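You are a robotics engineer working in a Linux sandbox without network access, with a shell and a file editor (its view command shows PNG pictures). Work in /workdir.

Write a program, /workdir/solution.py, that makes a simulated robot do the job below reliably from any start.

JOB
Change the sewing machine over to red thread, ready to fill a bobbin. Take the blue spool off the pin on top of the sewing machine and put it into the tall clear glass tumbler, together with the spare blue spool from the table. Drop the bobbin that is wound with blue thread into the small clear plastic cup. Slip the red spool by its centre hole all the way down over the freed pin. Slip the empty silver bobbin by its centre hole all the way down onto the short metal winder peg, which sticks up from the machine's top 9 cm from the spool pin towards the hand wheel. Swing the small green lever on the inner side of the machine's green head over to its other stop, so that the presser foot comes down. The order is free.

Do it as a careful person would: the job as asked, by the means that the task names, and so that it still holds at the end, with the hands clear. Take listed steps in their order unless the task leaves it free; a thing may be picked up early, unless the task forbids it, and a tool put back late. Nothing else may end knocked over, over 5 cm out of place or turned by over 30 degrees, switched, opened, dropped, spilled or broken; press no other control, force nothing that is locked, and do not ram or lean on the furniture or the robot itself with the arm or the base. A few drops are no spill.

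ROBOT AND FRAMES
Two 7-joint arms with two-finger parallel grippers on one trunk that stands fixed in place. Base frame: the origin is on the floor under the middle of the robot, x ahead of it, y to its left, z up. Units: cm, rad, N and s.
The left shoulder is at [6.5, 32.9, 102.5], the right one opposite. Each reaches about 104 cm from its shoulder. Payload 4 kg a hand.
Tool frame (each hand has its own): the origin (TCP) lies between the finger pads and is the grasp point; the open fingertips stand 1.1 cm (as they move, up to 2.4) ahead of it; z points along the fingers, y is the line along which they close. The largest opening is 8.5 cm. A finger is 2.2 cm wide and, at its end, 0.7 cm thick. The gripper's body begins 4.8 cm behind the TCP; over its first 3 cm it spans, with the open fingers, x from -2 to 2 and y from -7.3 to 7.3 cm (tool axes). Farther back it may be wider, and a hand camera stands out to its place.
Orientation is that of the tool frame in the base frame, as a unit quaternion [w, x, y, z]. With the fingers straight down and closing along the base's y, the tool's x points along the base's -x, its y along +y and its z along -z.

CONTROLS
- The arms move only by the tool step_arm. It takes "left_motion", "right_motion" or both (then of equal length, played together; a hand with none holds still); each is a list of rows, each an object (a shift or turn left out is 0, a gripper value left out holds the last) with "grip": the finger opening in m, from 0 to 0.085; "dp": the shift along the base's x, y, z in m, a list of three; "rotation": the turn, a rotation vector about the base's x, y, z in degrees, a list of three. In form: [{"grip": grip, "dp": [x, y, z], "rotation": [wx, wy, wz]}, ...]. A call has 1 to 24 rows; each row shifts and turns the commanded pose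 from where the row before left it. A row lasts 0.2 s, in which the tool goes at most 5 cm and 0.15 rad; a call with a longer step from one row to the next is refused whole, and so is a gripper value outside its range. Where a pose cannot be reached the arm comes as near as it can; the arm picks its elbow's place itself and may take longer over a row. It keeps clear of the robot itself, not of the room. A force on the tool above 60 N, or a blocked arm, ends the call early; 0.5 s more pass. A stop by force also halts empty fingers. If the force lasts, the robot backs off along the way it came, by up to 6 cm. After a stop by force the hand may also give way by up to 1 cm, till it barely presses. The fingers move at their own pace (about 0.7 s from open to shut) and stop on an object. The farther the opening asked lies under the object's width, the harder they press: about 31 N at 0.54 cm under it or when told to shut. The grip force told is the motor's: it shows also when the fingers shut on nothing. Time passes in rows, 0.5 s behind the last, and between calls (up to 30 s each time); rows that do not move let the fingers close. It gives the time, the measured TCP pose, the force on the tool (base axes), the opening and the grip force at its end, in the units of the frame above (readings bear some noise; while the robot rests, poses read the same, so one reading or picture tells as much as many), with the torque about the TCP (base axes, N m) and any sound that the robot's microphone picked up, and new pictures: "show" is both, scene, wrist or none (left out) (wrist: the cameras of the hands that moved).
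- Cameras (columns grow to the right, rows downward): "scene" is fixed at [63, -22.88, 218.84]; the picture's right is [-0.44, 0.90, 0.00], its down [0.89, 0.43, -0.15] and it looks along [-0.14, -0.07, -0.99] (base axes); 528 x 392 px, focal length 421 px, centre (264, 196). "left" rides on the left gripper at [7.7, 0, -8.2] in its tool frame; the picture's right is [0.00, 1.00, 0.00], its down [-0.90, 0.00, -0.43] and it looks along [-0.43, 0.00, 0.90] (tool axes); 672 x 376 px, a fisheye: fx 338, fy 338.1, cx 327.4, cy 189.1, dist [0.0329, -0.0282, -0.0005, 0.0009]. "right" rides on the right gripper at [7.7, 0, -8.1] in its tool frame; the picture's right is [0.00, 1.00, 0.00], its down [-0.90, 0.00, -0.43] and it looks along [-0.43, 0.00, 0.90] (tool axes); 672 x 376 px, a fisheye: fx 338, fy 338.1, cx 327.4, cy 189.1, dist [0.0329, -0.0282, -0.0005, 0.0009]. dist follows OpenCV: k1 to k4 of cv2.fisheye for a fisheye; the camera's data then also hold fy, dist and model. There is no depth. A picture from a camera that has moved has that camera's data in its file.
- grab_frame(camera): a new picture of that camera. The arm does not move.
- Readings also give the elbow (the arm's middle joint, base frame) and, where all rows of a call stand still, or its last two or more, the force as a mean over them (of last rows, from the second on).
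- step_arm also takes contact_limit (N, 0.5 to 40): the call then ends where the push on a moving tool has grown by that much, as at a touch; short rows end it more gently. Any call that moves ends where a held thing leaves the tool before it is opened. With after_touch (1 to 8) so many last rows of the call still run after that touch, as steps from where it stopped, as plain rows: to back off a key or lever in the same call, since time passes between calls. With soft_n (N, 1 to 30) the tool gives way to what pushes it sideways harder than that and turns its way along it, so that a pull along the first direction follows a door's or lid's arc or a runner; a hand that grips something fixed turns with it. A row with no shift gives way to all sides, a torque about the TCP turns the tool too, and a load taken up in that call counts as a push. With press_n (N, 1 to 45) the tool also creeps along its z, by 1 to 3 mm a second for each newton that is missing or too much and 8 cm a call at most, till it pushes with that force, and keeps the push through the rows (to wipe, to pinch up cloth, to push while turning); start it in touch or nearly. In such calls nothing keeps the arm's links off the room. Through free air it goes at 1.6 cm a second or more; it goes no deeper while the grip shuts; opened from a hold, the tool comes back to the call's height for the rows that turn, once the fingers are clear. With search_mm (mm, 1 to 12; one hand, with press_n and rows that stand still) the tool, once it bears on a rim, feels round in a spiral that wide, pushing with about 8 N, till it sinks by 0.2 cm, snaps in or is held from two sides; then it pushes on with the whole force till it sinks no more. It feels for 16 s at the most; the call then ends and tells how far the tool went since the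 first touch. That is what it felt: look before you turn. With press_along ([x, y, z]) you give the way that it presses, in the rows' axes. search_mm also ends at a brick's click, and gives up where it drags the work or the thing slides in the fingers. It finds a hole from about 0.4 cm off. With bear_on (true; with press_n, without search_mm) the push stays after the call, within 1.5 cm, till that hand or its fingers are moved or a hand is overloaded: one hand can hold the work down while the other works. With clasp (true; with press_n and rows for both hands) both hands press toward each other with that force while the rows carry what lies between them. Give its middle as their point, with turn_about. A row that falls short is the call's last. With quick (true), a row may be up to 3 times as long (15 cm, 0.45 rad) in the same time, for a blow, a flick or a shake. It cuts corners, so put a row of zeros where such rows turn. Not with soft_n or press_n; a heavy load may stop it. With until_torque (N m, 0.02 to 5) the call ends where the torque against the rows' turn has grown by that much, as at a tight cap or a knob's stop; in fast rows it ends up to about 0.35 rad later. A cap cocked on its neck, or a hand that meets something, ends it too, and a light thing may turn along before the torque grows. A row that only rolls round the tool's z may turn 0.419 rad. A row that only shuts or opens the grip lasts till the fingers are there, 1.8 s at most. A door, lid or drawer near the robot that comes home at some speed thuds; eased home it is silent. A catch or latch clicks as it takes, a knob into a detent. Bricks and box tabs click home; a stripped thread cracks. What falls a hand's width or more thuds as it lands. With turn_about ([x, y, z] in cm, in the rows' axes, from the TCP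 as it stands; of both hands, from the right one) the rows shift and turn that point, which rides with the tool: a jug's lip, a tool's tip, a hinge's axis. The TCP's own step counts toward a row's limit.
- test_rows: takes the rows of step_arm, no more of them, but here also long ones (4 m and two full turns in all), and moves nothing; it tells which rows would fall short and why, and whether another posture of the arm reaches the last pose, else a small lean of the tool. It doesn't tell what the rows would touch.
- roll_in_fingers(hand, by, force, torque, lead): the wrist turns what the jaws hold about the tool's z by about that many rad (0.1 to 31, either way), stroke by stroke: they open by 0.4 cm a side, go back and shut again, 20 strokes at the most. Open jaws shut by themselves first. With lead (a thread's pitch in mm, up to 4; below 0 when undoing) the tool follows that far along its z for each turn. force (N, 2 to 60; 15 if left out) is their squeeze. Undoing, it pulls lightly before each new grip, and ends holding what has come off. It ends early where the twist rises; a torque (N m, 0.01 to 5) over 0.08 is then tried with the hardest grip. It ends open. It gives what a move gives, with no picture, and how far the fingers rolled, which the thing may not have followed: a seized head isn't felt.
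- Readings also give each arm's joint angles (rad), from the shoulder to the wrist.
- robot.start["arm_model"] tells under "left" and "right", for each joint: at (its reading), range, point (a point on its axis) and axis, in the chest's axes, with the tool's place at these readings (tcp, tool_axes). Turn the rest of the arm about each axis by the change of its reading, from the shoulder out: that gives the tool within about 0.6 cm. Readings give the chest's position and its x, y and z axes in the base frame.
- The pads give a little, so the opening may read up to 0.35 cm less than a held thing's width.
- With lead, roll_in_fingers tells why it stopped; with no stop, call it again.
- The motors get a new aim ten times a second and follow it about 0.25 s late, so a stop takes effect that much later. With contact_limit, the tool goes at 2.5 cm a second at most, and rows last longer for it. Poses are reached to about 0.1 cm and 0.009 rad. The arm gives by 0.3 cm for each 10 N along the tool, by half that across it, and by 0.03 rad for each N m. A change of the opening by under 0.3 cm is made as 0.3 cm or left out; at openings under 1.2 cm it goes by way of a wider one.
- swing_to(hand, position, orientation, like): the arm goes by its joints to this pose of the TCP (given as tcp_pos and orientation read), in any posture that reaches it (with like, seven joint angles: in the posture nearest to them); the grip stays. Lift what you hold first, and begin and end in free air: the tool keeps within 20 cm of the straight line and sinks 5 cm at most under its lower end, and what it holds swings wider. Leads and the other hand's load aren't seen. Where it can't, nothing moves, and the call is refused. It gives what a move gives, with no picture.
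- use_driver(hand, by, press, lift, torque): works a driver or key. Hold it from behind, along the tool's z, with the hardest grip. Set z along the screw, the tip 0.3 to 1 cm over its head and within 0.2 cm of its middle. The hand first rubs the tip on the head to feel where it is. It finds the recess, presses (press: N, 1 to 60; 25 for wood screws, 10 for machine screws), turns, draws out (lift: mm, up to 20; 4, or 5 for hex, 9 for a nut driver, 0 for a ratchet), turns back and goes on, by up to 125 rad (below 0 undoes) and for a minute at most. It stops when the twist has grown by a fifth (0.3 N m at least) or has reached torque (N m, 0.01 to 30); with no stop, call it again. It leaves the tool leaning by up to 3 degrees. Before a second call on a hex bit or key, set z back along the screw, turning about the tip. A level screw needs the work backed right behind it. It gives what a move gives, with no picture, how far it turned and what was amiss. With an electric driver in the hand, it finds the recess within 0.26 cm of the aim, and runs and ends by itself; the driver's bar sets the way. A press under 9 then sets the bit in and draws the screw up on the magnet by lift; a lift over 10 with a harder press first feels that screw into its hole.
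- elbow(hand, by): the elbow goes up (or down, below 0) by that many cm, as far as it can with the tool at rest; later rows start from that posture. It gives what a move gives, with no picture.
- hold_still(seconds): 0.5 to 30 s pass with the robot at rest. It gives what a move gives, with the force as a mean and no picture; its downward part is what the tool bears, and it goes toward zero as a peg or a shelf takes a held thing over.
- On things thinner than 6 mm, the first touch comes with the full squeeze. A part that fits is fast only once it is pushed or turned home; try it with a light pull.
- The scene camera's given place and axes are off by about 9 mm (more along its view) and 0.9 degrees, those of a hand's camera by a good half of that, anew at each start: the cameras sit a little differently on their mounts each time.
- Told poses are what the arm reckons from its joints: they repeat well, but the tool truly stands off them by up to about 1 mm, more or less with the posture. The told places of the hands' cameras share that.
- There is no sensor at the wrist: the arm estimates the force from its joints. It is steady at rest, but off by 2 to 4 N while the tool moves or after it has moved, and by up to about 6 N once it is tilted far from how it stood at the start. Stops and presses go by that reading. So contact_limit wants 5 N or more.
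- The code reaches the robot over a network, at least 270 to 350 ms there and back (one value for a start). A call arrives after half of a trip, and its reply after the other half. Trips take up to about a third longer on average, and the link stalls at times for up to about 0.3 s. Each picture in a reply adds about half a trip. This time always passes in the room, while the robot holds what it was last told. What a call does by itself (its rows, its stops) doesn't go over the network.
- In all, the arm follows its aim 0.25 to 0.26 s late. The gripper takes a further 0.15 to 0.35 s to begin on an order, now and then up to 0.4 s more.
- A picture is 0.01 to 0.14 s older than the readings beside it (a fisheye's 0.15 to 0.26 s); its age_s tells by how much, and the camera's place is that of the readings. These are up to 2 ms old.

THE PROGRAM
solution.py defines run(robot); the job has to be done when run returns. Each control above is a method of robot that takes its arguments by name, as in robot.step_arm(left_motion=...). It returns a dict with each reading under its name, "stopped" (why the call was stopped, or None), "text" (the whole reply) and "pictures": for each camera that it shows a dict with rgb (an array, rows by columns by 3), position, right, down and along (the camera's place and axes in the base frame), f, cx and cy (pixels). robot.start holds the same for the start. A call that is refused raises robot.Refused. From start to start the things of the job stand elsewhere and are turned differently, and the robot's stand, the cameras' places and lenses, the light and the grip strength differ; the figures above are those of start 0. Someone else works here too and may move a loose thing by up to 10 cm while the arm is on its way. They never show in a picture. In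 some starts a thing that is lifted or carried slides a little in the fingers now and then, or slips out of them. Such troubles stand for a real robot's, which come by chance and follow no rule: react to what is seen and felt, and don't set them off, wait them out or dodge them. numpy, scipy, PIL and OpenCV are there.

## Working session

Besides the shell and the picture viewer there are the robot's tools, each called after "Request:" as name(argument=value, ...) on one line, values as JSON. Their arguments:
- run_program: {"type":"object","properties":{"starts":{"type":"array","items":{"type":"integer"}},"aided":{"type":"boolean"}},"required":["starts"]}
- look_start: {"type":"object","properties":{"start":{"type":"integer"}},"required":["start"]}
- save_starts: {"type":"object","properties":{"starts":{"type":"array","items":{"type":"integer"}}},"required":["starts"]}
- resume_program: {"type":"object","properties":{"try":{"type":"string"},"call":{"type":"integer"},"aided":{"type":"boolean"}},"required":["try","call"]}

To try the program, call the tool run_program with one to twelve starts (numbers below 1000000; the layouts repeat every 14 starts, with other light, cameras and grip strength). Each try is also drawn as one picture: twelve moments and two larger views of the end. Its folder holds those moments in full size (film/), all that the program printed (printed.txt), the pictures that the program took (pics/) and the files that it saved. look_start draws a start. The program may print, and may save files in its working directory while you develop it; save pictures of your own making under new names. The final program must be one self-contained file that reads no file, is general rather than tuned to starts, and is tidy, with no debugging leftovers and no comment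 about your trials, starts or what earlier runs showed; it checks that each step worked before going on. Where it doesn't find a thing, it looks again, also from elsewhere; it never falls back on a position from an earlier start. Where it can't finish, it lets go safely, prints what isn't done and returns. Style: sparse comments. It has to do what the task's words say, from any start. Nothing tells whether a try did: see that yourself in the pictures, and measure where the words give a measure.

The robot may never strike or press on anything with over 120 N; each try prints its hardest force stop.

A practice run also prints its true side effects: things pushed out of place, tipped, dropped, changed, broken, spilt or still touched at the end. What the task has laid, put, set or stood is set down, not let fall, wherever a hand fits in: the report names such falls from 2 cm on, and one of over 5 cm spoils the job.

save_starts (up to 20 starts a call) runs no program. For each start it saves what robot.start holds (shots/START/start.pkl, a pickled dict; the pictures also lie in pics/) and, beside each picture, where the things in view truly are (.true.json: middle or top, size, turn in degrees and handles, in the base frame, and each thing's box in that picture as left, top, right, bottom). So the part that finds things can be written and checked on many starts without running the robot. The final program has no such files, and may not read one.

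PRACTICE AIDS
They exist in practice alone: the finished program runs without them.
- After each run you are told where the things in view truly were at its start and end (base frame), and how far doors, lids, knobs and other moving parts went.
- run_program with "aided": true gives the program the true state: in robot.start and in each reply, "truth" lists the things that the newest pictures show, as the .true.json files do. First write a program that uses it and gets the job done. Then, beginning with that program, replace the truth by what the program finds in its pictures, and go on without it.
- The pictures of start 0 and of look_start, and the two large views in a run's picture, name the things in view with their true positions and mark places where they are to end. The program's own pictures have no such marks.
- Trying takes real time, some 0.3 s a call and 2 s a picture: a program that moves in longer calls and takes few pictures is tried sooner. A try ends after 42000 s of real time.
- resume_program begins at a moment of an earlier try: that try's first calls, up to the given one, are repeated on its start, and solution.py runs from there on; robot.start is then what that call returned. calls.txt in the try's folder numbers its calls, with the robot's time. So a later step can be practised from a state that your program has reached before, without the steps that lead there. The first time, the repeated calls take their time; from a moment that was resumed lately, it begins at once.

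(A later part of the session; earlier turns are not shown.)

View /workdir/dev/z.png

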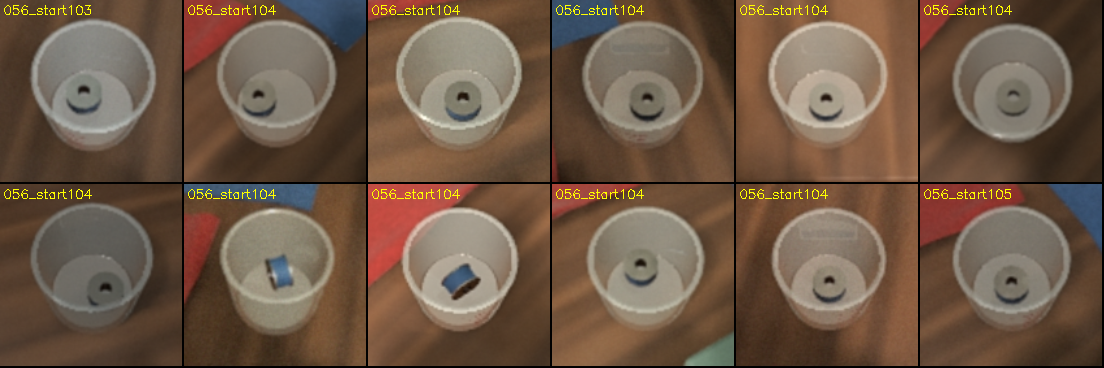

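Request:
run_program(starts=[1049,1045], aided=true)

```text
start 1049: the program ran to its end; ended at 175 s after 111 calls; force stops 0; side effects: none; picture: runs/057_start1049/film.png
truly, at the start (base frame, cm): thread spool middle [87.7, -21.2, 111.5], turned 135.0 degrees; tumbler middle [75.9, 14.1, 84.6], turned 149.0 degrees; thread spool middle [85.5, 18.6, 82.5], turned 148.0 degrees; bobbin middle [97.6, 19.4, 80.6], turned -147.0 degrees; dosing cup middle [89.9, 27.0, 82.6], turned -93.0 degrees; thread spool middle [61.8, -2.7, 82.5], turned 63.0 degrees; spool pin top [87.7, -21.2, 109.1], turned -135.0 degrees; bobbin middle [72.8, -1.0, 80.6], turned -108.0 degrees; bobbin winder top [80.3, -25.8, 109.4], turned -135.0 degrees; presser foot lever middle [91.1, -6.6, 97.7], turned to 50.0 degrees (shut 0.0, open 50.0); sewing machine hand wheel middle [73.9, -32.1, 102.5], turned to -0.0 degrees (shut 0.0, open 360.0); sewing machine speed dial middle [73.8, -20.8, 99.0], turned to 55.0 degrees (shut 0.0, open 110.0); bobbin winder spindle middle [80.3, -25.8, 109.7], turned to 0.0 degrees (shut 0.0, open 360.0); sewing machine power switch middle [71.7, -22.9, 90.5], turned to -0.0 degrees (shut 0.0, open 50.0); bobbin winder slider middle [80.5, -21.4, 109.8], slid to 0.0 (shut 0.0, open 2.0); thimble middle [49.5, -14.1, 81.0], turned 135.0 degrees
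truly, at the end (base frame, cm): thread spool middle [87.7, -21.2, 111.5], turned 135.0 degrees; tumbler middle [75.9, 14.1, 84.6], turned 149.0 degrees; thread spool middle [85.5, 18.6, 82.5], turned 148.0 degrees; bobbin middle [97.6, 19.4, 80.6], turned -147.0 degrees; dosing cup middle [89.9, 27.0, 82.6], turned -93.0 degrees; thread spool middle [61.8, -2.7, 82.5], turned 63.0 degrees; spool pin top [87.7, -21.2, 109.1], turned -135.0 degrees; bobbin middle [80.3, -25.8, 110.0], turned -119.0 degrees; bobbin winder top [80.3, -25.8, 109.4], turned -141.0 degrees; presser foot lever middle [91.1, -6.6, 97.7], turned to 49.6 degrees (shut 0.0, open 50.0); bobbin winder slider middle [80.5, -21.4, 109.8], slid to 0.0 (shut 0.0, open 2.0); bobbin winder spindle middle [80.3, -25.8, 109.7], turned to -6.4 degrees (shut 0.0, open 360.0); sewing machine speed dial middle [73.8, -20.8, 99.0], turned to 55.0 degrees (shut 0.0, open 110.0); sewing machine hand wheel middle [73.9, -32.1, 102.5], turned to 0.0 degrees (shut 0.0, open 360.0); sewing machine power switch middle [71.7, -22.9, 90.5], turned to -0.0 degrees (shut 0.0, open 50.0); sewing machine middle [89.6, -10.4, 96.7], turned -135.0 degrees
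truly, parts that move: presser foot lever turns from 0 (shut) to 50 (open) degrees: 50 at the start, 49.6 to 50 on the way, 49.6 at the end; sewing machine hand wheel turns from 0 (shut) to 360 (open) degrees: -0 at the start, -0 to -0 on the way, 0 at the end; sewing machine speed dial turns from 0 (shut) to 110 (open) degrees: 55 at the start, 55 to 55 on the way, 55 at the end; bobbin winder spindle turns from 0 (shut) to 360 (open) degrees: 0 at the start, -6.4 to 0.3 on the way, -6.4 at the end; sewing machine power switch turns from 0 (shut) to 50 (open) degrees: -0 at the start, -0 to -0 on the way, -0 at the end; bobbin winder slider slides from 0 (shut) to 20 (open) mm: 0 at the start, 0 to 0 on the way, 0 at the end; needle drawer slides from 0 (shut) to 336 (open) mm: 0 at the start, 0 to 0 on the way, 0 at the end; sewing machine run button slides from 0 (shut) to 3 (open) mm: -0 at the start, -0 to -0 on the way, -0 at the end

start 1045: the program ran to its end; ended at 123 s after 91 calls; force stops 0; side effects: none; picture: runs/057_start1045/film.png
truly, at the start (base frame, cm): thread spool middle [57.0, -57.0, 111.5], turned 90.0 degrees; tumbler middle [67.5, -25.2, 84.6], turned 85.0 degrees; thread spool middle [82.1, -20.3, 82.5], turned -95.0 degrees; bobbin middle [91.1, -32.7, 80.6], turned 154.0 degrees; dosing cup middle [93.5, -24.2, 82.6], turned 66.0 degrees; thread spool middle [57.6, -34.5, 82.5], turned -27.0 degrees; spool pin top [57.0, -57.0, 109.1], turned 180.0 degrees; bobbin middle [60.5, -27.0, 80.6], turned 9.0 degrees; bobbin winder top [48.5, -55.0, 109.4], turned 180.0 degrees; presser foot lever middle [69.7, -49.1, 97.7], turned to 50.0 degrees (shut 0.0, open 50.0); sewing machine hand wheel middle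 [39.6, -55.0, 102.5], turned to -0.0 degrees (shut 0.0, open 360.0); sewing machine plug middle [35.0, -83.7, 100.0], turned -180.0 degrees; bobbin winder spindle middle [48.5, -55.0, 109.7], turned to 0.0 degrees (shut 0.0, open 360.0); bobbin winder slider middle [51.8, -52.1, 109.8], slid to 0.0 (shut 0.0, open 2.0); sewing machine cord middle [38.2, -76.4, 84.1]; sewing machine speed dial middle [47.5, -46.9, 99.0], turned to 55.0 degrees (shut 0.0, open 110.0)
truly, at the end (base frame, cm): thread spool middle [57.0, -57.0, 111.5], turned 90.0 degrees; tumbler middle [67.5, -25.2, 84.6], turned 85.0 degrees; thread spool middle [82.1, -20.3, 82.5], turned -95.0 degrees; bobbin middle [91.1, -32.7, 80.6], turned 154.0 degrees; dosing cup middle [93.5, -24.2, 82.6], turned 66.0 degrees; thread spool middle [57.6, -34.5, 82.5], turned -27.0 degrees; spool pin top [57.0, -57.0, 109.1], turned 180.0 degrees; bobbin middle [48.5, -55.0, 110.0], turned -14.0 degrees; bobbin winder top [48.5, -55.0, 109.4], turned 168.0 degrees; presser foot lever middle [69.7, -49.1, 97.7], turned to 49.7 degrees (shut 0.0, open 50.0); bobbin winder slider middle [51.8, -52.1, 109.8], slid to 0.0 (shut 0.0, open 2.0); bobbin winder spindle middle [48.5, -55.0, 109.7], turned to -11.8 degrees (shut 0.0, open 360.0); sewing machine speed dial middle [47.5, -46.9, 99.0], turned to 55.0 degrees (shut 0.0, open 110.0); sewing machine hand wheel middle [39.6, -55.0, 102.5], turned to -0.0 degrees (shut 0.0, open 360.0); sewing machine power switch middle [44.5, -46.9, 90.5], turned to -0.0 degrees (shut 0.0, open 50.0); sewing machine middle [66.0, -50.7, 96.7], turned 180.0 degrees
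truly, parts that move: presser foot lever turns from 0 (shut) to 50 (open) degrees: 50 at the start, 49.7 to 50 on the way, 49.7 at the end; sewing machine hand wheel turns from 0 (shut) to 360 (open) degrees: -0 at the start, -0 to -0 on the way, -0 at the end; bobbin winder spindle turns from 0 (shut) to 360 (open) degrees: 0 at the start, -27.8 to 1.6 on the way, -11.8 at the end; bobbin winder slider slides from 0 (shut) to 20 (open) mm: 0 at the start, 0 to 0 on the way, 0 at the end; sewing machine speed dial turns from 0 (shut) to 110 (open) degrees: 55 at the start, 55 to 55 on the way, 55 at the end; sewing machine power switch turns from 0 (shut) to 50 (open) degrees: -0 at the start, -0 to -0 on the way, -0 at the end; needle drawer slides from 0 (shut) to 336 (open) mm: 0 at the start, 0 to 0 on the way, 0 at the end; sewing machine run button slides from 0 (shut) to 3 (open) mm: -0 at the start, -0 to -0 on the way, -0 at the end
```

```bash
cd /workdir; for d in runs/057*; do echo $d; grep -E 'spin|tap|let_go' $d/trace.txt | cut -c1-130; done
```

```text
runs/057_start1045
      spin [0.0] foot [0.18 0.02 2.55] lag [ 0.01  0.03 -0.  ] [ 1.8  0.3 -0.1] (0, -36.0) t 77.8
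      spin [0.0] foot [0.15 0.   2.45] lag [-0.02  0.01  0.05] [ 1.1  1.  -0.3] (0, -36.0) t 79.5
      spin [0.0] foot [0.17 0.02 2.27] lag [0.   0.03 0.01] [ 1.1  1.6 -0.4] (0, -36.0) t 81.1
      spin [0.0] foot [0.17 0.03 2.09] lag [ 0.    0.04 -0.02] [ 1.4  1.3 -0.1] (0, -36.0) t 82.8
      spin [0.0] foot [0.17 0.02 2.01] lag [0.   0.03 0.04] [ 1.1  1.  -0.3] (0, -36.0) t 84.4
      spin [0.0] foot [0.17 0.02 1.8 ] lag [ 0.    0.03 -0.02] [ 0.8  0.9 -0.6] (0, -36.0) t 86.0
      spin [0.0] foot [0.18 0.02 1.79] lag [0.01 0.03 0.11] [1.1 0.6 1.7] (0, -36.0) t 87.7
      spin [0.1] foot [0.18 0.03 1.78] lag [0.01 0.04 0.25] [0.5 0.9 4.2] (0, -36.0) t 89.3
      spin [1.6] foot [0.19 0.02 1.74] lag [0.01 0.04 0.35] [0.1 1.  7.4] (2, -34.0) t 91.0
      spin [-27.8] foot [ 0.05 -0.05  1.74] lag [ 0.04 -0.02  0.35] [1.8 1.7 5.3] (2, -34.0) t 94.5
      spin [-9.0] foot [ 0.01 -0.04  1.67] lag [ 0.03 -0.04  0.34] [0.9 0.5 5.9] (0, -13.0) t 98.1
      spin [-8.9] foot [ 0.02 -0.04  1.66] lag [ 0.04 -0.03  0.7 ] [-1.3  1.4 13.5] (1, -13.0) t 99.9
      spin [-10.9] foot [ 0.07 -0.08  0.91] lag [ 0.08 -0.08  0.34] [ 2.9 -1.7  6.4] (0, -13.0) t 101.8
      spin [-10.8] foot [ 0.1  -0.09  0.49] lag [ 0.11 -0.09  0.3 ] [ 2.7 -0.9  6.1] (0, -13.0) t 103.7
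      spin [-10.8] foot [ 0.08 -0.09  0.13] lag [ 0.09 -0.09  0.32] [ 2.4 -0.2  5.7] (0, -13.0) t 105.5
      spin [-10.8] foot [ 0.05 -0.07 -0.11] lag [ 0.07 -0.07  0.45] [ 3.  -0.2  7.1] (0, -13.0) t 107.3
      spin [-11.0] foot [ 0.06 -0.08 -0.12] lag [ 0.07 -0.07  0.82] [ 1.4  1.2 14.9] (0, -14.0) t 109.2
      spin [-11.6] foot [ 0.08 -0.1  -0.19] lag [ 0.09 -0.07  1.12] [-0.9  2.4 22. ] (0, -14.0) t 111.0
      spin [-11.7] foot [ 0.04  0.03 -0.18] lag [ 0.1  -0.1   0.03] [ 5.  -0.7 -1.2] (1, -14.0) t 114.9
    let_go (array([ 48.52, -54.9 , 109.3 ]), 2.6) cpu0.0
runs/057_start1049
      spin [0.0] foot [ 0.16 -0.01  2.51] lag [-0.01 -0.02 -0.04] [0.9 0.2 1.1] (0, -119.0) t 113.5
      spin [0.0] foot [ 0.15 -0.    2.42] lag [-0.02 -0.01  0.02] [0.9 0.3 1.4] (0, -119.0) t 115.3
      spin [0.0] foot [ 0.15 -0.02  2.28] lag [-0.02 -0.03  0.02] [1.1 0.3 1.4] (0, -119.0) t 117.2
      spin [0.0] foot [ 0.17 -0.02  2.08] lag [-0.   -0.03 -0.03] [0.8 0.2 1.2] (0, -119.0) t 119.0
      spin [0.0] foot [ 0.15 -0.02  1.97] lag [-0.02 -0.03 -0.  ] [ 1.  -0.5  1.6] (0, -119.0) t 120.8
      spin [0.0] foot [ 0.16 -0.02  1.77] lag [-0.01 -0.03 -0.05] [1.  0.  1.4] (0, -119.0) t 122.6
      spin [0.2] foot [0.21 0.01 1.77] lag [0.03 0.01 0.09] [1.5 0.3 2.9] (0, -119.0) t 124.5
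      spin [0.2] foot [0.19 0.02 1.76] lag [0.01 0.01 0.23] [1.2 0.4 5.5] (0, -119.0) t 126.2
      spin [-1.1] foot [ 0.05 -0.02  1.77] lag [ 0.04 -0.03  0.3 ] [-0.1  0.7  4.2] (0, -119.0) t 129.8
      spin [-2.8] foot [ 0.01 -0.02  1.77] lag [ 0.03 -0.05  0.36] [0.  0.9 5.8] (0, -119.0) t 133.4
      spin [-2.6] foot [0.01 0.07 1.77] lag [0.01 0.01 0.42] [-0.7  0.6  5.8] (0, -119.0) t 137.2
      spin [-3.0] foot [0.05 0.04 1.77] lag [ 0.01 -0.02  0.48] [0.6 0.7 5.5] (0, -119.0) t 141.1
      spin [-6.4] foot [-0.06  0.    1.58] lag [-0.   -0.01  0.35] [ 0.3 -1.1  4. ] (0, -119.0) t 145.2
      spin [-6.4] foot [-0.04  0.03  1.43] lag [-0.    0.01  0.57] [ 0.3 -1.   6.8] (0, -119.0) t 147.2
      spin [-6.4] foot [-0.04  0.04  1.35] lag [-0.    0.03  0.86] [ 0.3 -1.1  8.7] (1, -119.0) t 149.3
      spin [-6.4] foot [-0.05  0.02  1.03] lag [-0.03  0.02  0.91] [-0.4 -1.1  8.8] (1, -119.0) t 153.2
      spin [-6.4] foot [-0.05  0.02  0.64] lag [-0.02  0.02  0.9 ] [ 0.4 -1.   8.9] (1, -119.0) t 155.2
      spin [-6.4] foot [-0.06  0.05  0.25] lag [-0.03  0.04  0.88] [ 0.6 -1.2  8.9] (1, -119.0) t 157.2
      spin [-6.4] foot [-0.04  0.02 -0.03] lag [-0.02  0.02  0.97] [-0.1 -0.9  9.4] (1, -119.0) t 159.2
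      spin [-6.4] foot [-0.04  0.02 -0.03] lag [-0.03  0.02  1.35] [-0.1 -0.5 13.7] (1, -119.0) t 161.2
      spin [-6.3] foot [-0.04  0.02 -0.05] lag [-0.04  0.02  1.69] [ 0.1 -0.8 16.4] (0, -118.0) t 163.2
      spin [-6.4] foot [-0.03  0.02 -0.05] lag [0.01 0.02 0.02] [ 1.5 -1.2  2.3] (0, -119.0) t 167.6
    let_go (array([ 80.25, -25.71, 109.34]), 2.55) cpu0.0
```

```bash
cd /workdir/dev; ls; ls parts; cat mk.sh; wc -l parts/*; cat parts/27_eyes.py
```

```text
a1.py
a2.py
a3.py
a4.py
a5.py
a6.py
a7.py
a8.py
b1.py
b2.py
b3.py
b4.py
b5.py
c1.py
c2.py
c3.py
c4.py
c5.py
c6.py
cal4.py
cam.py
d1.py
d10.py
d11.py
d12.py
d13.py
d14.py
d15.py
d2.py
d3.py
d4.py
d5.py
d6.py
d7.py
d8.py
d9.py
e1.py
e2.py
e3.py
e4.py
e5.py
e6.py
e7.py
e8.py
e9.py
ed.py
f1.py
f2.py
f3.py
f4.py
g1.py
g10.py
g2.py
g3.py
g4.py
g5.py
g6.pkl
g6.py
g7.py
g8.py
g9.py
geo.py
grid.py
h1.pkl
h1.py
h2.py
h3.py
h4.py
h5.py
h6.py
k1.py
leg.py
lev.py
lib.py
m0.png
m1.pkl
m1.png
m1.py
m2.png
m2.py
m2a.pkl
m2b.pkl
m3.png
m3.py
m4.py
m5.py
mf.py
mk.sh
mont.py
moves.py
p1.py
p2.py
p3.py
parts
parts_018
parts_021
parts_026
parts_032
parts_048
parts_050
parts_051
parts_055
parts_old
plan.py
proto13.py
rep.sh
rows.pkl
short.py
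sol_035.py
sol_048.py
sol_050.py
sol_055.py
truth.py
truth.txt
tum.py
z.png
z2.png
z3.png
z4.png
00_head.py
10_pic.py
20_kin.py
25_see.py
27_eyes.py
30_arm.py
40_job.py
90_dev.py
base.py
ex1.py
t_ex.py
t_job.py
t_lie.py
t_lie2.py
t_res.py
t_res2.py
t_slip.py
t_spin.py
t_sw.py
t_tray.py
#!/bin/bash
cd /workdir/dev/parts
cat 00_head.py 10_pic.py 20_kin.py 25_see.py 27_eyes.py 30_arm.py 40_job.py > /workdir/solution.py
for extra in "$@"; do cat $extra.py >> /workdir/solution.py; done
cd /workdir; python3 -c "import ast,sys;exec(compile(open('solution.py').read(),'s','exec'),{'__name__':'__main__'})" && wc -l solution.py
   116 parts/00_head.py
    58 parts/10_pic.py
   251 parts/20_kin.py
   344 parts/25_see.py
   165 parts/27_eyes.py
   356 parts/30_arm.py
   701 parts/40_job.py
   109 parts/90_dev.py
    57 parts/base.py
    26 parts/ex1.py
    17 parts/t_ex.py
   306 parts/t_job.py
    35 parts/t_lie.py
    27 parts/t_lie2.py
    56 parts/t_res.py
    33 parts/t_res2.py
    23 parts/t_slip.py
    15 parts/t_spin.py
    15 parts/t_sw.py
    30 parts/t_tray.py
  2740 total


# ---------------------------------------------------------------- keeping track

MOUNT_SPREAD = np.array([0.5, 0.5, 0.5, 0.009, 0.009, 0.009])
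FARTHEST_MOVE = 12.0


@dataclass
class Sighting:
    """The ray to a thing's top in the camera's own axes, with the camera's told pose."""
    camera: int
    position: np.ndarray
    axes: np.ndarray
    ray: np.ndarray
    z: float


def landings(sightings):
    """A function that gives, for the cameras' mounts, where the rays meet their levels and how long they are."""
    camera, position, axes, ray, z = map(np.array, zip(*(vars(sighting).values() for sighting in sightings)))

    def land(mounts):
        eye = position + np.einsum('nij,nj->ni', axes, mounts[camera, :3])
        way = np.einsum('nij,njk,nk->ni', axes, turn(mounts[:, 3:])[camera], ray)
        length = (z - eye[:, 2]) / way[:, 2]
        return (eye + length[:, None] * way)[:, :2], length
    return land


class Eyes:
    """Keeps the world up to date from the hand cameras, and learns their mounts and colour casts."""

    def __init__(self, link, world):
        self.link, self.world = link, world
        self.mounts, self.hues, self.tracks, self.calibrated = np.zeros((2, 6)), ([], []), [], set()
        self.loose, self.fixed, self.seen, self.unnamed = [], [], [], []

    def ignore(self, thing):
        self.loose = [other for other in self.loose if other is not thing]
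        self.fixed = [other for other in self.fixed if other is not thing]

    def take(self, arm):
        """A picture, taken once the arm has come to rest."""
        self.link.call('hold_still', seconds=0.5)
        picture, hues = Picture(self.link.frame(arm.side), self.mounts[arm.index], arm), self.hues[arm.index]
        hues += tray_hues(picture, self.world)
        picture.rgb /= np.exp(colour_cast(hues))
        return picture

    def look(self, arm):
        """Takes a picture and follows the load, the things on the machine and the loose things in it."""
        picture, world, self.seen, self.unnamed = self.take(arm), self.world, [], []
        if arm.load:
            self.fit_load(picture, arm)
        for thing in self.fixed + [thing for thing in self.loose if thing in world.things]:
            self.confirm(picture, arm, thing)
        for shape in (TUMBLER, CUP, RED_SPOOL, BLUE_BOBBIN):
            missing = [thing for thing in self.loose if thing.kind.radius == shape.radius and thing not in self.seen]
            for found in standing(picture, world, shape, TABLE_Z, TABLE_AREA) if missing else []:
                self.claim(picture, arm, found, [thing for thing in missing if thing not in self.seen])
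        for thing, finder, (level, area) in product(self.loose, (standing, lying), LEVELS):
            if thing.kind.hole and thing.centre is not None and thing not in world.things:
                for found in finder(picture, world, thing.kind, level, area):
                    self.claim(picture, arm, found, [thing] * (thing not in self.seen))
        self.calibrate()
        if arm in self.calibrated:
            world.yaw += 0.7 * heading_error(picture, world)
        return picture

    def vanished(self, picture):
        """The loose things near the hand that the picture shows to have left their places."""
        unseen = (thing for thing in self.loose if thing in self.world.things and thing not in self.seen)
        return [thing for thing in unseen if picture.distance(thing.top) < 30 and is_gone(picture, thing)
                and not self.world.hides(thing.top, picture.position, (thing,))]

    def leeway(self, picture, arm, thing):
        return 0.4 + picture.distance(thing.top) * (0.01 if arm in self.calibrated else 0.04)

    def confirm(self, picture, arm, thing):
        if picture.distance(thing.top) > 52 or self.world.hides(thing.top, picture.position, (thing,)):
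            return
        if thing.upright:
            found, fit = settle(picture, thing, sliding(self.leeway(picture, arm, thing) / 1.5))
        else:
            found, fit = settle_lying(picture, thing.kind, thing.centre)
        if is_there(picture, found, fit) and kind_by_thread(picture, found) in (None, thing.kind):
            self.record(picture, arm, thing, found)

    def claim(self, picture, arm, found, missing):
        """Takes what was found for a missing thing that has been moved or had no known place."""
        kind, world = kind_by_thread(picture, found), self.world
        through = found.top + [[0], [2]] * unit(found.top - picture.position)
        known = [thing for thing in world.things if thing not in missing] + self.unnamed
        if world.hides(found.top, picture.position, missing) or any(thing.gap(through).min() < 0.5 for thing in known):
            return
        shifts = {thing: thing.apart(found) if thing in world.things else FARTHEST_MOVE for thing in missing}
        suited = [thing for thing in missing if (kind == thing.kind if kind else shifts[thing] < FARTHEST_MOVE)]
        if not suited:
            self.unnamed += [found] * (kind is None)
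            return
        thing = min(suited, key=shifts.get)
        if shifts[thing] > 1.5 * self.leeway(picture, arm, found) or not thing.upright:
            too_far = thing.kind.rim and shifts[thing] > FARTHEST_MOVE
            if thing in world.things and (too_far or fit_in_place(picture, thing) >= thing.least_fit):
                return
            world.place(thing, found)
        for other in missing:
            if other is not thing and shifts[other] < found.kind.radius:
                world.forget(other)
        self.record(picture, arm, thing, found)

    def record(self, picture, arm, thing, found):
        self.seen.append(thing)
        if not found.upright:
            self.world.place(thing, found)
            return
        if not thing.track:
            self.tracks.append(thing.track)
        ray = unit(found.top - picture.position) @ picture.axes
        thing.track.append(Sighting(arm.index, *picture.told, ray, found.top[2]))

    def calibrate(self):
        """Finds the mounts for which all rays to the same thing meet, and places the things by them."""
        tracks = [track for track in self.tracks if len(track) > 1]
        if tracks:
            land = landings(sum(tracks, []))
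            owner = np.repeat(np.arange(len(tracks)), [len(track) for track in tracks])
            places, length = land(self.mounts)
            spread = np.hypot(0.04, 0.0015 * length)[:, None]

            def misses(x):
                off = land(x[:12].reshape(2, 6) * MOUNT_SPREAD)[0] - x[12:].reshape(-1, 2)[owner]
                return np.r_[(off / spread).ravel(), x[:12]]
            first_places = places[np.searchsorted(owner, range(len(tracks)))]
            first = np.r_[(self.mounts / MOUNT_SPREAD).ravel(), first_places.ravel()]
            self.mounts = least_squares(misses, first, loss='soft_l1', max_nfev=30).x[:12].reshape(2, 6) * MOUNT_SPREAD
        for thing in self.fixed + self.world.things:
            if thing.track:
                places, length = landings(thing.track)(self.mounts)
                # The arm's own error changes with its posture, so the latest sighting counts most.
                weights = 1 / np.hypot(0.002 * length, np.r_[np.full(len(length) - 1, 0.15), 0]) ** 2
                thing.centre = np.r_[np.average(places, 0, weights), thing.centre[2]]

    def fit_load(self, picture, arm, proof=0.07):
        """Measures how the load sits in the fingers; a slide along its axis or a tilt has to fit better by proof."""
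        p, r = arm.pose
        held, picture.load = arm.load.carried_by(p, r), None
        forward = np.cross(r[:, 1], held.axis)
        sideways = [np.r_[0.4 * held.kind.radius * forward, 0, 0, 0], np.r_[0.2 * r[:, 1], 0, 0, 0]]
        slide_and_tilt = [np.r_[0.6 * held.axis, 0, 0, 0], np.r_[0, 0, 0, 0.2 * r[:, 1]]]
        found, fit = settle(picture, held, sideways)
        slid, better = settle(picture, held, sideways + slide_and_tilt)
        if better > fit + proof:
            found, fit = slid, better
        if fit > 0.4:
            arm.load = found.seen_from(p, r)
        picture.load = arm.load

    def inside(self, picture, vessel, kind, floor):
        """The reels that stand in a vessel."""
        area = area_round(self.world, vessel.centre, vessel.kind.radius + 1)
        found = standing(picture, self.world, kind, floor, area, margin=0)
        room = vessel.kind.radius - kind.radius
        return [thing for thing in found if np.linalg.norm((thing.centre - vessel.centre)[:2]) < room]
```

```bash
cd /workdir/dev; cat parts/40_job.py | head -420
```

```text
# ---------------------------------------------------------------- grasps and places

@dataclass
class Grasp:
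    """The pads' point, across from their middle and back from their tip, that meets the thing's axis at a height."""
    tilt: float
    across: float
    back: float
    height: float
    cost: float = 0.0

    def load(self, kind):
        """The thing in the tool frame."""
        axis = UP @ tool_axes(0, self.tilt)
        hold = np.array([self.across, 0, finger_reach(1.9 * kind.radius) - self.back])
        return Thing(kind, hold + (kind.height / 2 - self.height) * axis, axis)


class EndGrasp(Grasp):
    """A grasp of a lying reel by its two ends."""

    def load(self, kind):
        return Thing(kind, np.array([self.across, 0, finger_reach(kind.height) - self.back]), np.eye(3)[1])


def firm_grasps(kind, tilts):
    """Grasps for the tilts in degrees, the first being the best liked."""
    if kind.height == RED_SPOOL.height:
        return [Grasp(rad(tilt), 0, 1.4, 3.7, 0.6 * k) for k, tilt in enumerate(tilts)]
    return [Grasp(rad(tilt), -0.85 * np.sin(rad(tilt)), 0.5, 0.85, 0.6 * k) for k, tilt in enumerate(tilts)]


def side_grasps(kind):
    """Grasps of a lying reel; all but the slanted ones let it be stood up."""
    slanted = [grasp(np.pi / 2 + slant, -0.85 * np.sin(slant), 0.5, kind.height / 2, 20)
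               for grasp, slant in product((Grasp, EndGrasp), rad([13, 28, 45, 62]))]
    if kind.height == RED_SPOOL.height:
        return [Grasp(rad(tilt), 0, 0.6, 3.9, 0.1 * (tilt - 68)) for tilt in (68, 78, 88)] + slanted
    return [Grasp(rad(tilt), 0, 0.5, kind.height / 2) for tilt in (80, 90)] + slanted


def tip_grasps(across, lean):
    """Grasps at a spool's very top, which leave the fingers room in the tumbler."""
    return [Grasp(rad(tilt) + lean, across, 0.5, 4.5) for tilt in (12, 2, 21, 28, 35, 44)]


def pitch_of(load):
    """The tilt of the fingers at which the load is upright."""
    return np.arctan2(load.axis[0], -load.axis[2])


def carrying(load, foot, azimuth, lean=0.0):
    """The hand's pose that stands the load on its foot, leaning toward the azimuth."""
    r = tool_axes(azimuth, pitch_of(load) - lean)
    return foot - r @ load.foot, r


def carrying_level(load, centre, azimuth, tilt):
    """The hand's pose that holds a lying load's middle at a place."""
    r = tool_axes(azimuth, tilt)
    return centre - r @ load.centre, r


def viewing(point, distance, slant, azimuth=None):
    options = []
    for farther, steeper, toward in product((0, 5, 11), (0, 0.4 * slant, -0.3 * slant), AZIMUTHS):
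        r = tool_axes(toward, rad(slant - steeper + 17))
        eye = point - (distance + farther) * tool_axes(toward, rad(slant - steeper))[:, 2]
        wish = 0 if azimuth is None else 8 * np.linalg.norm(heading(toward) - heading(azimuth))
        options.append(Option([(eye - r @ CAMERA_PLACE, r)], 0.15 * farther + 3 * abs(steeper) / slant + wish))
    return Ways(options)


def picking(world, thing, grasp):
    """View, hover, grasp and lift; by the tray, the hand may come and go level with the table."""
    load, options, radius = grasp.load(thing.kind), [], thing.kind.radius
    if thing.upright:
        ats = [carrying(load, thing.foot, azimuth) for azimuth in rad(np.arange(0, 360, 5))]
    else:
        azimuths = azimuth_of(thing.axis) + rad([90, 270] if isinstance(grasp, EndGrasp) else [0, 180])
        ats = [carrying_level(load, thing.centre, azimuth, grasp.tilt - np.pi / 2) for azimuth in azimuths]
    hover, lift = thing.kind.height - grasp.height + 2, max(TRAVEL_Z + 1 - thing.foot[2], 4.7)
    for at in ats:
        pulls = np.arange(0, 10, 0.25)[:, None] * np.cross(at[1][:, 1], UP)
        room = world.off_tray(thing.centre + pulls) - radius + 10 * (thing.centre[2] > TRAY_EDGE)
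        for k in {np.argmax(room > least) for least in (0.3, 2.5) if room.max() > least}:
            out = at[0] + pulls[k] + 0.5 * UP, at[1]
            view = out[0] - 8 * at[1][:, 2] + 1.5 * UP
            view[2] = max(view[2], TRAVEL_Z + 5)
            poses = [(view, at[1]), raised(out, hover), out, at, raised(out, lift)]
            options.append(Option(poses, 0.2 * np.linalg.norm(pulls[k])))
    return Ways(options, max(1.3 * load.grip_width, 2.7), (thing, 'pin', 'peg'))


def setting_down(load, spot):
    """As nearly upright as the hand's body lets it, or on its side from a slanted grasp."""
    kind, pitch = load.kind, rad(120) if load.grip_width == load.kind.height else pitch_of(load)
    if pitch > rad(102):
        ats = [carrying_level(load, spot + kind.radius * UP, azimuth, pitch - np.pi / 2) for azimuth in AZIMUTHS]
    else:
        lean = max(pitch - rad(72 if kind.height > 2 * kind.radius else 60), 0)
        ats = [carrying(load, spot + 1.5 * kind.radius * np.sin(lean) * UP, azimuth, lean) for azimuth in AZIMUTHS]
    options = [Option([raised(at, TRAVEL_Z + 1.5 - spot[2]), raised(at, 3), at]) for at in ats]
    return Ways(options, load.grip_width + 1.0)


def drawing(vessel, goal):
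    """The fingers pinch the vessel's wall and draw it just over the table, without turning it."""
    options, shift = [], goal - vessel.centre
    for azimuth, tilt, side in product(AZIMUTHS, rad([5, 20, 35, 50]), (-1, 1)):
        r = tool_axes(azimuth, tilt)
        at = vessel.top + side * (vessel.kind.rim - 0.15) * r[:, 1] - (finger_reach(0) - 1.1) * r[:, 2], r
        end = at[0] + shift, r
        options.append(Option([raised(at, 8), raised(at, 3), at, end, raised(end, 8)], tilt))
    return Ways(options, 1.8, (vessel,))


def threading(load, seat, top):
    """Beside the pin with its foot in view, above it, and down over it."""
    options = []
    for azimuth in AZIMUTHS:
        at = carrying(load, seat.top, azimuth)
        above = raised(at, top - seat.top[2] + 1.5)
        options.append(Option([(above[0] - 3.4 * load.kind.radius * heading(azimuth), at[1]), above, at]))
    return Ways(options, 2 * load.kind.radius + 0.5, ('pin', 'peg'))


def peeking(load, vessel, azimuth, lean=0.0):
    return carrying(load, np.r_[vessel.centre[:2], TRAVEL_Z + 2] - 4.5 * heading(azimuth), azimuth, lean)


def dropping(load, cup):
    """Only the thin ends of the pads dip into the cup: the rest of the opened fingers would jam in it."""
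    options = []
    for azimuth in AZIMUTHS:
        p, r = at = carrying(load, cup.top, azimuth)
        thick = p + r @ [-0.75, 0, finger_reach(2.5) - 0.6]
        at = raised(at, cup.top[2] + 0.35 - thick[2])
        options.append(Option([peeking(load, cup, azimuth), raised(at, 4), at]))
    return Ways(options, 2.5, (cup,))


def deepest_foot(load, offset, lean):
    """How low the spool's foot gets at this offset in the tumbler before the opened fingers meet the glass."""
    p, r = carrying(load, np.array([offset, 0, 0]), 0, lean)
    edges = p + finger_edges(3.3) @ r.T
    for foot in TUMBLER_FLOOR + np.arange(0.5, 4.5, 0.1):
        heights = edges[:, 2] + foot
        room = np.interp(heights, *TUMBLER_INSIDE) + 0.03 - np.hypot(edges[:, 0], edges[:, 1])
        if np.all((room > 0) | (heights > TUMBLER_INSIDE[0][1] + 0.1)):
            break
    return foot


def stowing(load, tumbler, taken):
    """Two spools only just fit: the first leans into the near half, the second goes opposite to it."""
    if taken is None:
        slots = [(-1.65, FIRST_LEAN, AZIMUTHS, 0 * AZIMUTHS)]
    else:
        turns = rad(np.arange(-40, 41, 8))
        slots = [(offset, 0, azimuth_of(-offset * taken) + turns, 12 * turns ** 2) for offset in (1.58, -1.58)]
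    options = []
    for offset, lean, azimuths, costs in slots:
        foot = deepest_foot(load, offset, lean)
        fall = foot - TUMBLER_FLOOR
        for azimuth, cost in zip(azimuths, costs):
            at = carrying(load, np.r_[tumbler.centre[:2], foot] + offset * heading(azimuth), azimuth, lean)
            poses = [peeking(load, tumbler, azimuth, lean), raised(at, tumbler.top[2] + 1.5 - foot), at]
            options.append(Option(poses, cost + 2 * fall + 6 * max(fall - 1.8, 0)))
    return Ways(options, 3.3, (tumbler,))


def lever_pushing(world):
    """The shut fingertips come down on the lever and follow its arc."""
    options = []
    for tilt, azimuth in product(rad([55, 70]), rad(np.arange(-120, -29, 15))):
        r = tool_axes(world.yaw + azimuth, tilt)
        arc = []
        for angle in np.linspace(LEVER_UP, LEVER_DOWN, 6):
            touch = LEVER_PIVOT + turn([angle, 0, 0]) @ [0, 4.1, LEVER_RADIUS]
            arc.append((world.to_base(touch) - r @ [-1.1, 0, finger_reach(0) - 0.1], r))
        above = raised(arc[0], 1.5)
        options.append(Option([(above[0] - 9 * r[:, 2], r), above, *arc], 2 * abs(azimuth + rad(80))))
    return Ways(options, 0.1, ('lever',))


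# ---------------------------------------------------------------- the job

class Job:
    def __init__(self, robot):
        self.link, self.world = Link(robot), World()
        self.eyes = Eyes(self.link, self.world)
        self.arms = [Arm(self.link, self.world, index) for index in (0, 1)]
        self.arms[0].other, self.arms[1].other = self.arms[::-1]
        self.arm = self.held = self.taken = self.pin = self.peg = None
        self.used, self.spare, self.red = Thing(BLUE_SPOOL), Thing(BLUE_SPOOL), Thing(RED_SPOOL)
        self.wound, self.empty = Thing(BLUE_BOBBIN), Thing(EMPTY_BOBBIN)
        self.tumbler, self.cup = Thing(TUMBLER), Thing(CUP)
        self.stowed, self.homes = 0, {}

    def work(self):
        """Does the steps, trying again those that fail; returns the ones left."""
        steps = {'spare blue spool into the tumbler': lambda: self.stow(self.spare),
                 'blue spool from the pin into the tumbler': lambda: self.stow(self.used),
                 'red spool onto the pin': self.mount_spool,
                 'empty bobbin onto the winder peg': self.mount_bobbin,
                 'blue bobbin into the cup': self.drop_bobbin,
                 'presser foot down': self.lower_foot}
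        if any(self.attempt(self.survey) for _ in range(3)):
            for _, name, _ in product(range(3), list(steps), range(2)):
                if name in steps and not self.held and self.attempt(steps[name]):
                    del steps[name]
        if not self.held:
            self.attempt(self.put_back)
        self.attempt(lambda: self.use(None))
        return list(steps) + [f'{vessel.kind.name} back in its place' for vessel in self.homes]

    def attempt(self, step):
        try:
            step()
            return True
        except Trouble as trouble:
            print('Trouble:', trouble)
        for _ in range(5):
            with suppress(Trouble):
                self.recover()
                break
        return False

    def recover(self):
        """Gets the hand free and empty."""
        arm = self.arm
        if self.held and arm.opening < 0.6:
            self.lose(self.release())
        if arm:
            arm.back_off()
            if not self.held:
                arm.grip(7)
        if self.held:
            for spot in self.free_spots(arm):
                if np.isfinite(arm.effort(setting_down(arm.load, spot))):
                    self.set_down(spot)
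                    return

    def use(self, arm):
        if self.arm and self.arm is not arm:
            self.arm.park()
        self.arm = arm

    def preference(self, arm):
        return 0 if arm is self.arm else 2 if arm in self.eyes.calibrated else 3

    def best_arm(self, ways):
        efforts = {arm: arm.effort(ways) + self.preference(arm) for arm in self.arms}
        if np.isinf(min(efforts.values())):
            raise NoWay('neither arm gets there')
        return min(efforts, key=efforts.get)

    # -------- looking

    def view(self, *where):
        self.arm.reach(viewing(*where))
        return self.eyes.look(self.arm)

    def circle(self, point):
        """Looks at a point from several sides, once for each hand, which tells how its camera sits."""
        if self.arm in self.eyes.calibrated:
            return
        point = np.r_[point[:2], max(point[2], TRAVEL_Z + 2)]
        self.view(point, 26, 20)
        azimuth = azimuth_of(self.arm.aim[1][:, 0])
        for distance, slant, aside in ((19, 20, -35), (19, 20, 35), (24, 40, 0)):
            self.view(point, distance, slant, azimuth + rad(aside))
        self.eyes.calibrated.add(self.arm)

    def place_roughly(self):
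        """Places the machine by the scene camera, with no more doubt than leaves the resting arms free."""
        world, scene = self.world, Picture(self.link.frame('scene'))
        score, origin, yaw = max((find_machine(scene, cast) for cast in (-0.07, 0, 0.07)), key=lambda fit: fit[0])
        if score < 0.2:
            raise Trouble('the sewing machine is not in view')
        joints = np.array([arm.resting_joints() for arm in self.arms])
        arm_points = np.linspace(joints[:, :-1], joints[:, 1:], 8)
        world.origin, world.yaw, world.doubt = *fit_machine(scene, origin, yaw, arm_points), 0.0
        world.doubt = min(3.0, *(arm.body_gap(arm.rest[None])[0] - 1 for arm in self.arms))

    def survey(self):
        world, eyes = self.world, self.eyes
        self.use(None)
        self.place_roughly()
        point = world.to_base([-3, 1, 112])
        self.use(self.best_arm(viewing(point, 32, 20)))
        for azimuth in (None, *(world.yaw - rad([90, 30, 150]))):
            self.arm.reach(viewing(point, 32, 20, azimuth))
            found = find_pin_and_winder(eyes.take(self.arm), world)
            if found:
                break
        else:
            raise Trouble('the spool pin and the winder are not in view')
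        spool, self.peg = found
        world.place(self.used, spool)
        world.align(self.used.centre, self.peg.centre)
        world.doubt = 1.0
        eyes.fixed = [self.used, self.peg]
        eyes.loose = [self.tumbler, self.cup, self.spare, self.red, self.wound, self.empty]
        eyes.look(self.arm)
        self.circle(world.to_base([-3, 1, 112]))
        world.align(self.used.centre, self.peg.centre)
        world.doubt = 0.0
        self.pin = standing_on(FELT, world.to_base(PIN_FOOT) - FELT.height * UP)
        with suppress(Trouble):
            self.search(*eyes.loose)

    def search(self, *things):
        """Looks for those of the things whose place is not known, and tells whether all are known then."""
        world = self.world

        def missing():
            return [thing for thing in things if thing not in world.things]
        places = [[x, 27, TABLE_Z + 2] for x in (18, 0, 36)]
        for thing in missing():
            if thing.centre is not None:
                x, y, z = world.to_machine(thing.centre)
                tops = [box[5] for box in MACHINE_BOXES.values() if box_gap(np.r_[x, y, box[5]], [box]) < 2]
                ground = max((top for top in tops if top < z), default=TABLE_Z)
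                places = [[x, y, ground + 2], *places, *OUT_OF_THE_WAY]
        for azimuth, place in product((None, *(world.yaw - rad([90, 20]))), places):
            with suppress(NoWay):
                if missing():
                    self.view(world.to_base(place), 32, 38, azimuth)
                for found in self.eyes.unnamed[:2]:
                    if any(thing.kind.radius == found.kind.radius for thing in missing()):
                        self.view(found.centre, 26, 52)
        return not missing()

    def locate(self, thing):
        if not self.search(thing):
            raise Trouble(f'the {thing.kind.name} is not to be found')

    def approach(self, make_ways, peek=None):
        """Goes to the second pose of the best option, checking by eye at both poses that it still suits."""
        arm, eyes = self.arm, self.eyes
        for _ in range(5):
            ways = make_ways()
            planned = option = arm.reach(ways)
            if not arm.load:
                arm.grip(ways.opening)
            for k in (0, 1):
                if k:
                    arm.move(option.poses[1], shift=2)
                picture = eyes.look(arm)
                if peek and not k:
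                    peek(picture)
                ways = make_ways()
                option = min(ways.options, key=planned.change_to, default=None)
                gone = eyes.vanished(picture)
                if gone or not option or planned.change_to(option) > 1 or not arm.is_clear(ways, option):
                    break
            else:
                return option
            arm.move(planned.poses[0])
            for thing in gone:
                self.world.forget(thing)
            if not self.search(*gone):
                raise Trouble('a thing that has been moved is not to be found')
        raise Trouble('the way keeps changing')

    # -------- taking and leaving

    def choose(self, thing, grasps, placing):
        """The arms and grasps that can place the thing, and the best of them that can also pick it."""
        able, best, least = [], None, np.inf
        for grasp, arm in product(grasps, self.arms):
            cost = grasp.cost + self.preference(arm)
            cost += arm.effort(placing(grasp.load(thing.kind))) if cost + 3 < least else np.inf
            if np.isfinite(cost):
                able.append((cost, arm, grasp))
                cost += arm.effort(picking(self.world, thing, grasp)) if cost + 1 < least else np.inf
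                if cost < least:
                    best, least = (arm, grasp), cost
        return [choice for _, *choice in sorted(able, key=lambda entry: entry[0])], best

    def fetch(self, thing, grasps, placing):
        """Picks the thing in a way that suits its place, if need be from a better spot on the table."""
        self.locate(thing)
        if not thing.upright:
            self.stand_up(thing)
        able, best = self.choose(thing, grasps, placing)
        if able and not best:
            arm, grasp = able[0]
            spots = (spot for spot in self.free_spots(arm)
                     if np.isfinite(arm.effort(picking(self.world, standing_on(thing.kind, spot), grasp))))
            self.shift_aside(thing, firm_grasps(thing.kind, (45, 25, 35, 15, 5, 58, 51, 66)), spots)
            _, best = self.choose(thing, grasps, placing)
        if not best:
            raise NoWay(f'no grasp suits the {thing.kind.name}')
        self.pick(thing, *best)

    def stand_up(self, thing):
        for _ in range(2):
            self.shift_aside(thing, side_grasps(thing.kind), self.free_spots(self.arm))
            if thing.upright:
                return
        raise Trouble(f'the {thing.kind.name} could not be stood up')

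    def shift_aside(self, thing, grasps, spots):
        if not self.can_pick(thing, grasps):
            self.make_room(thing, grasps)
        for spot in spots:
            _, best = self.choose(thing, grasps, partial(setting_down, spot=spot))
            if best:
                self.pick(thing, *best)
                self.set_down(spot)
                self.put_back()
                return
        raise NoWay(f'no grasp suits the {thing.kind.name}')

    def can_pick(self, thing, grasps):
```

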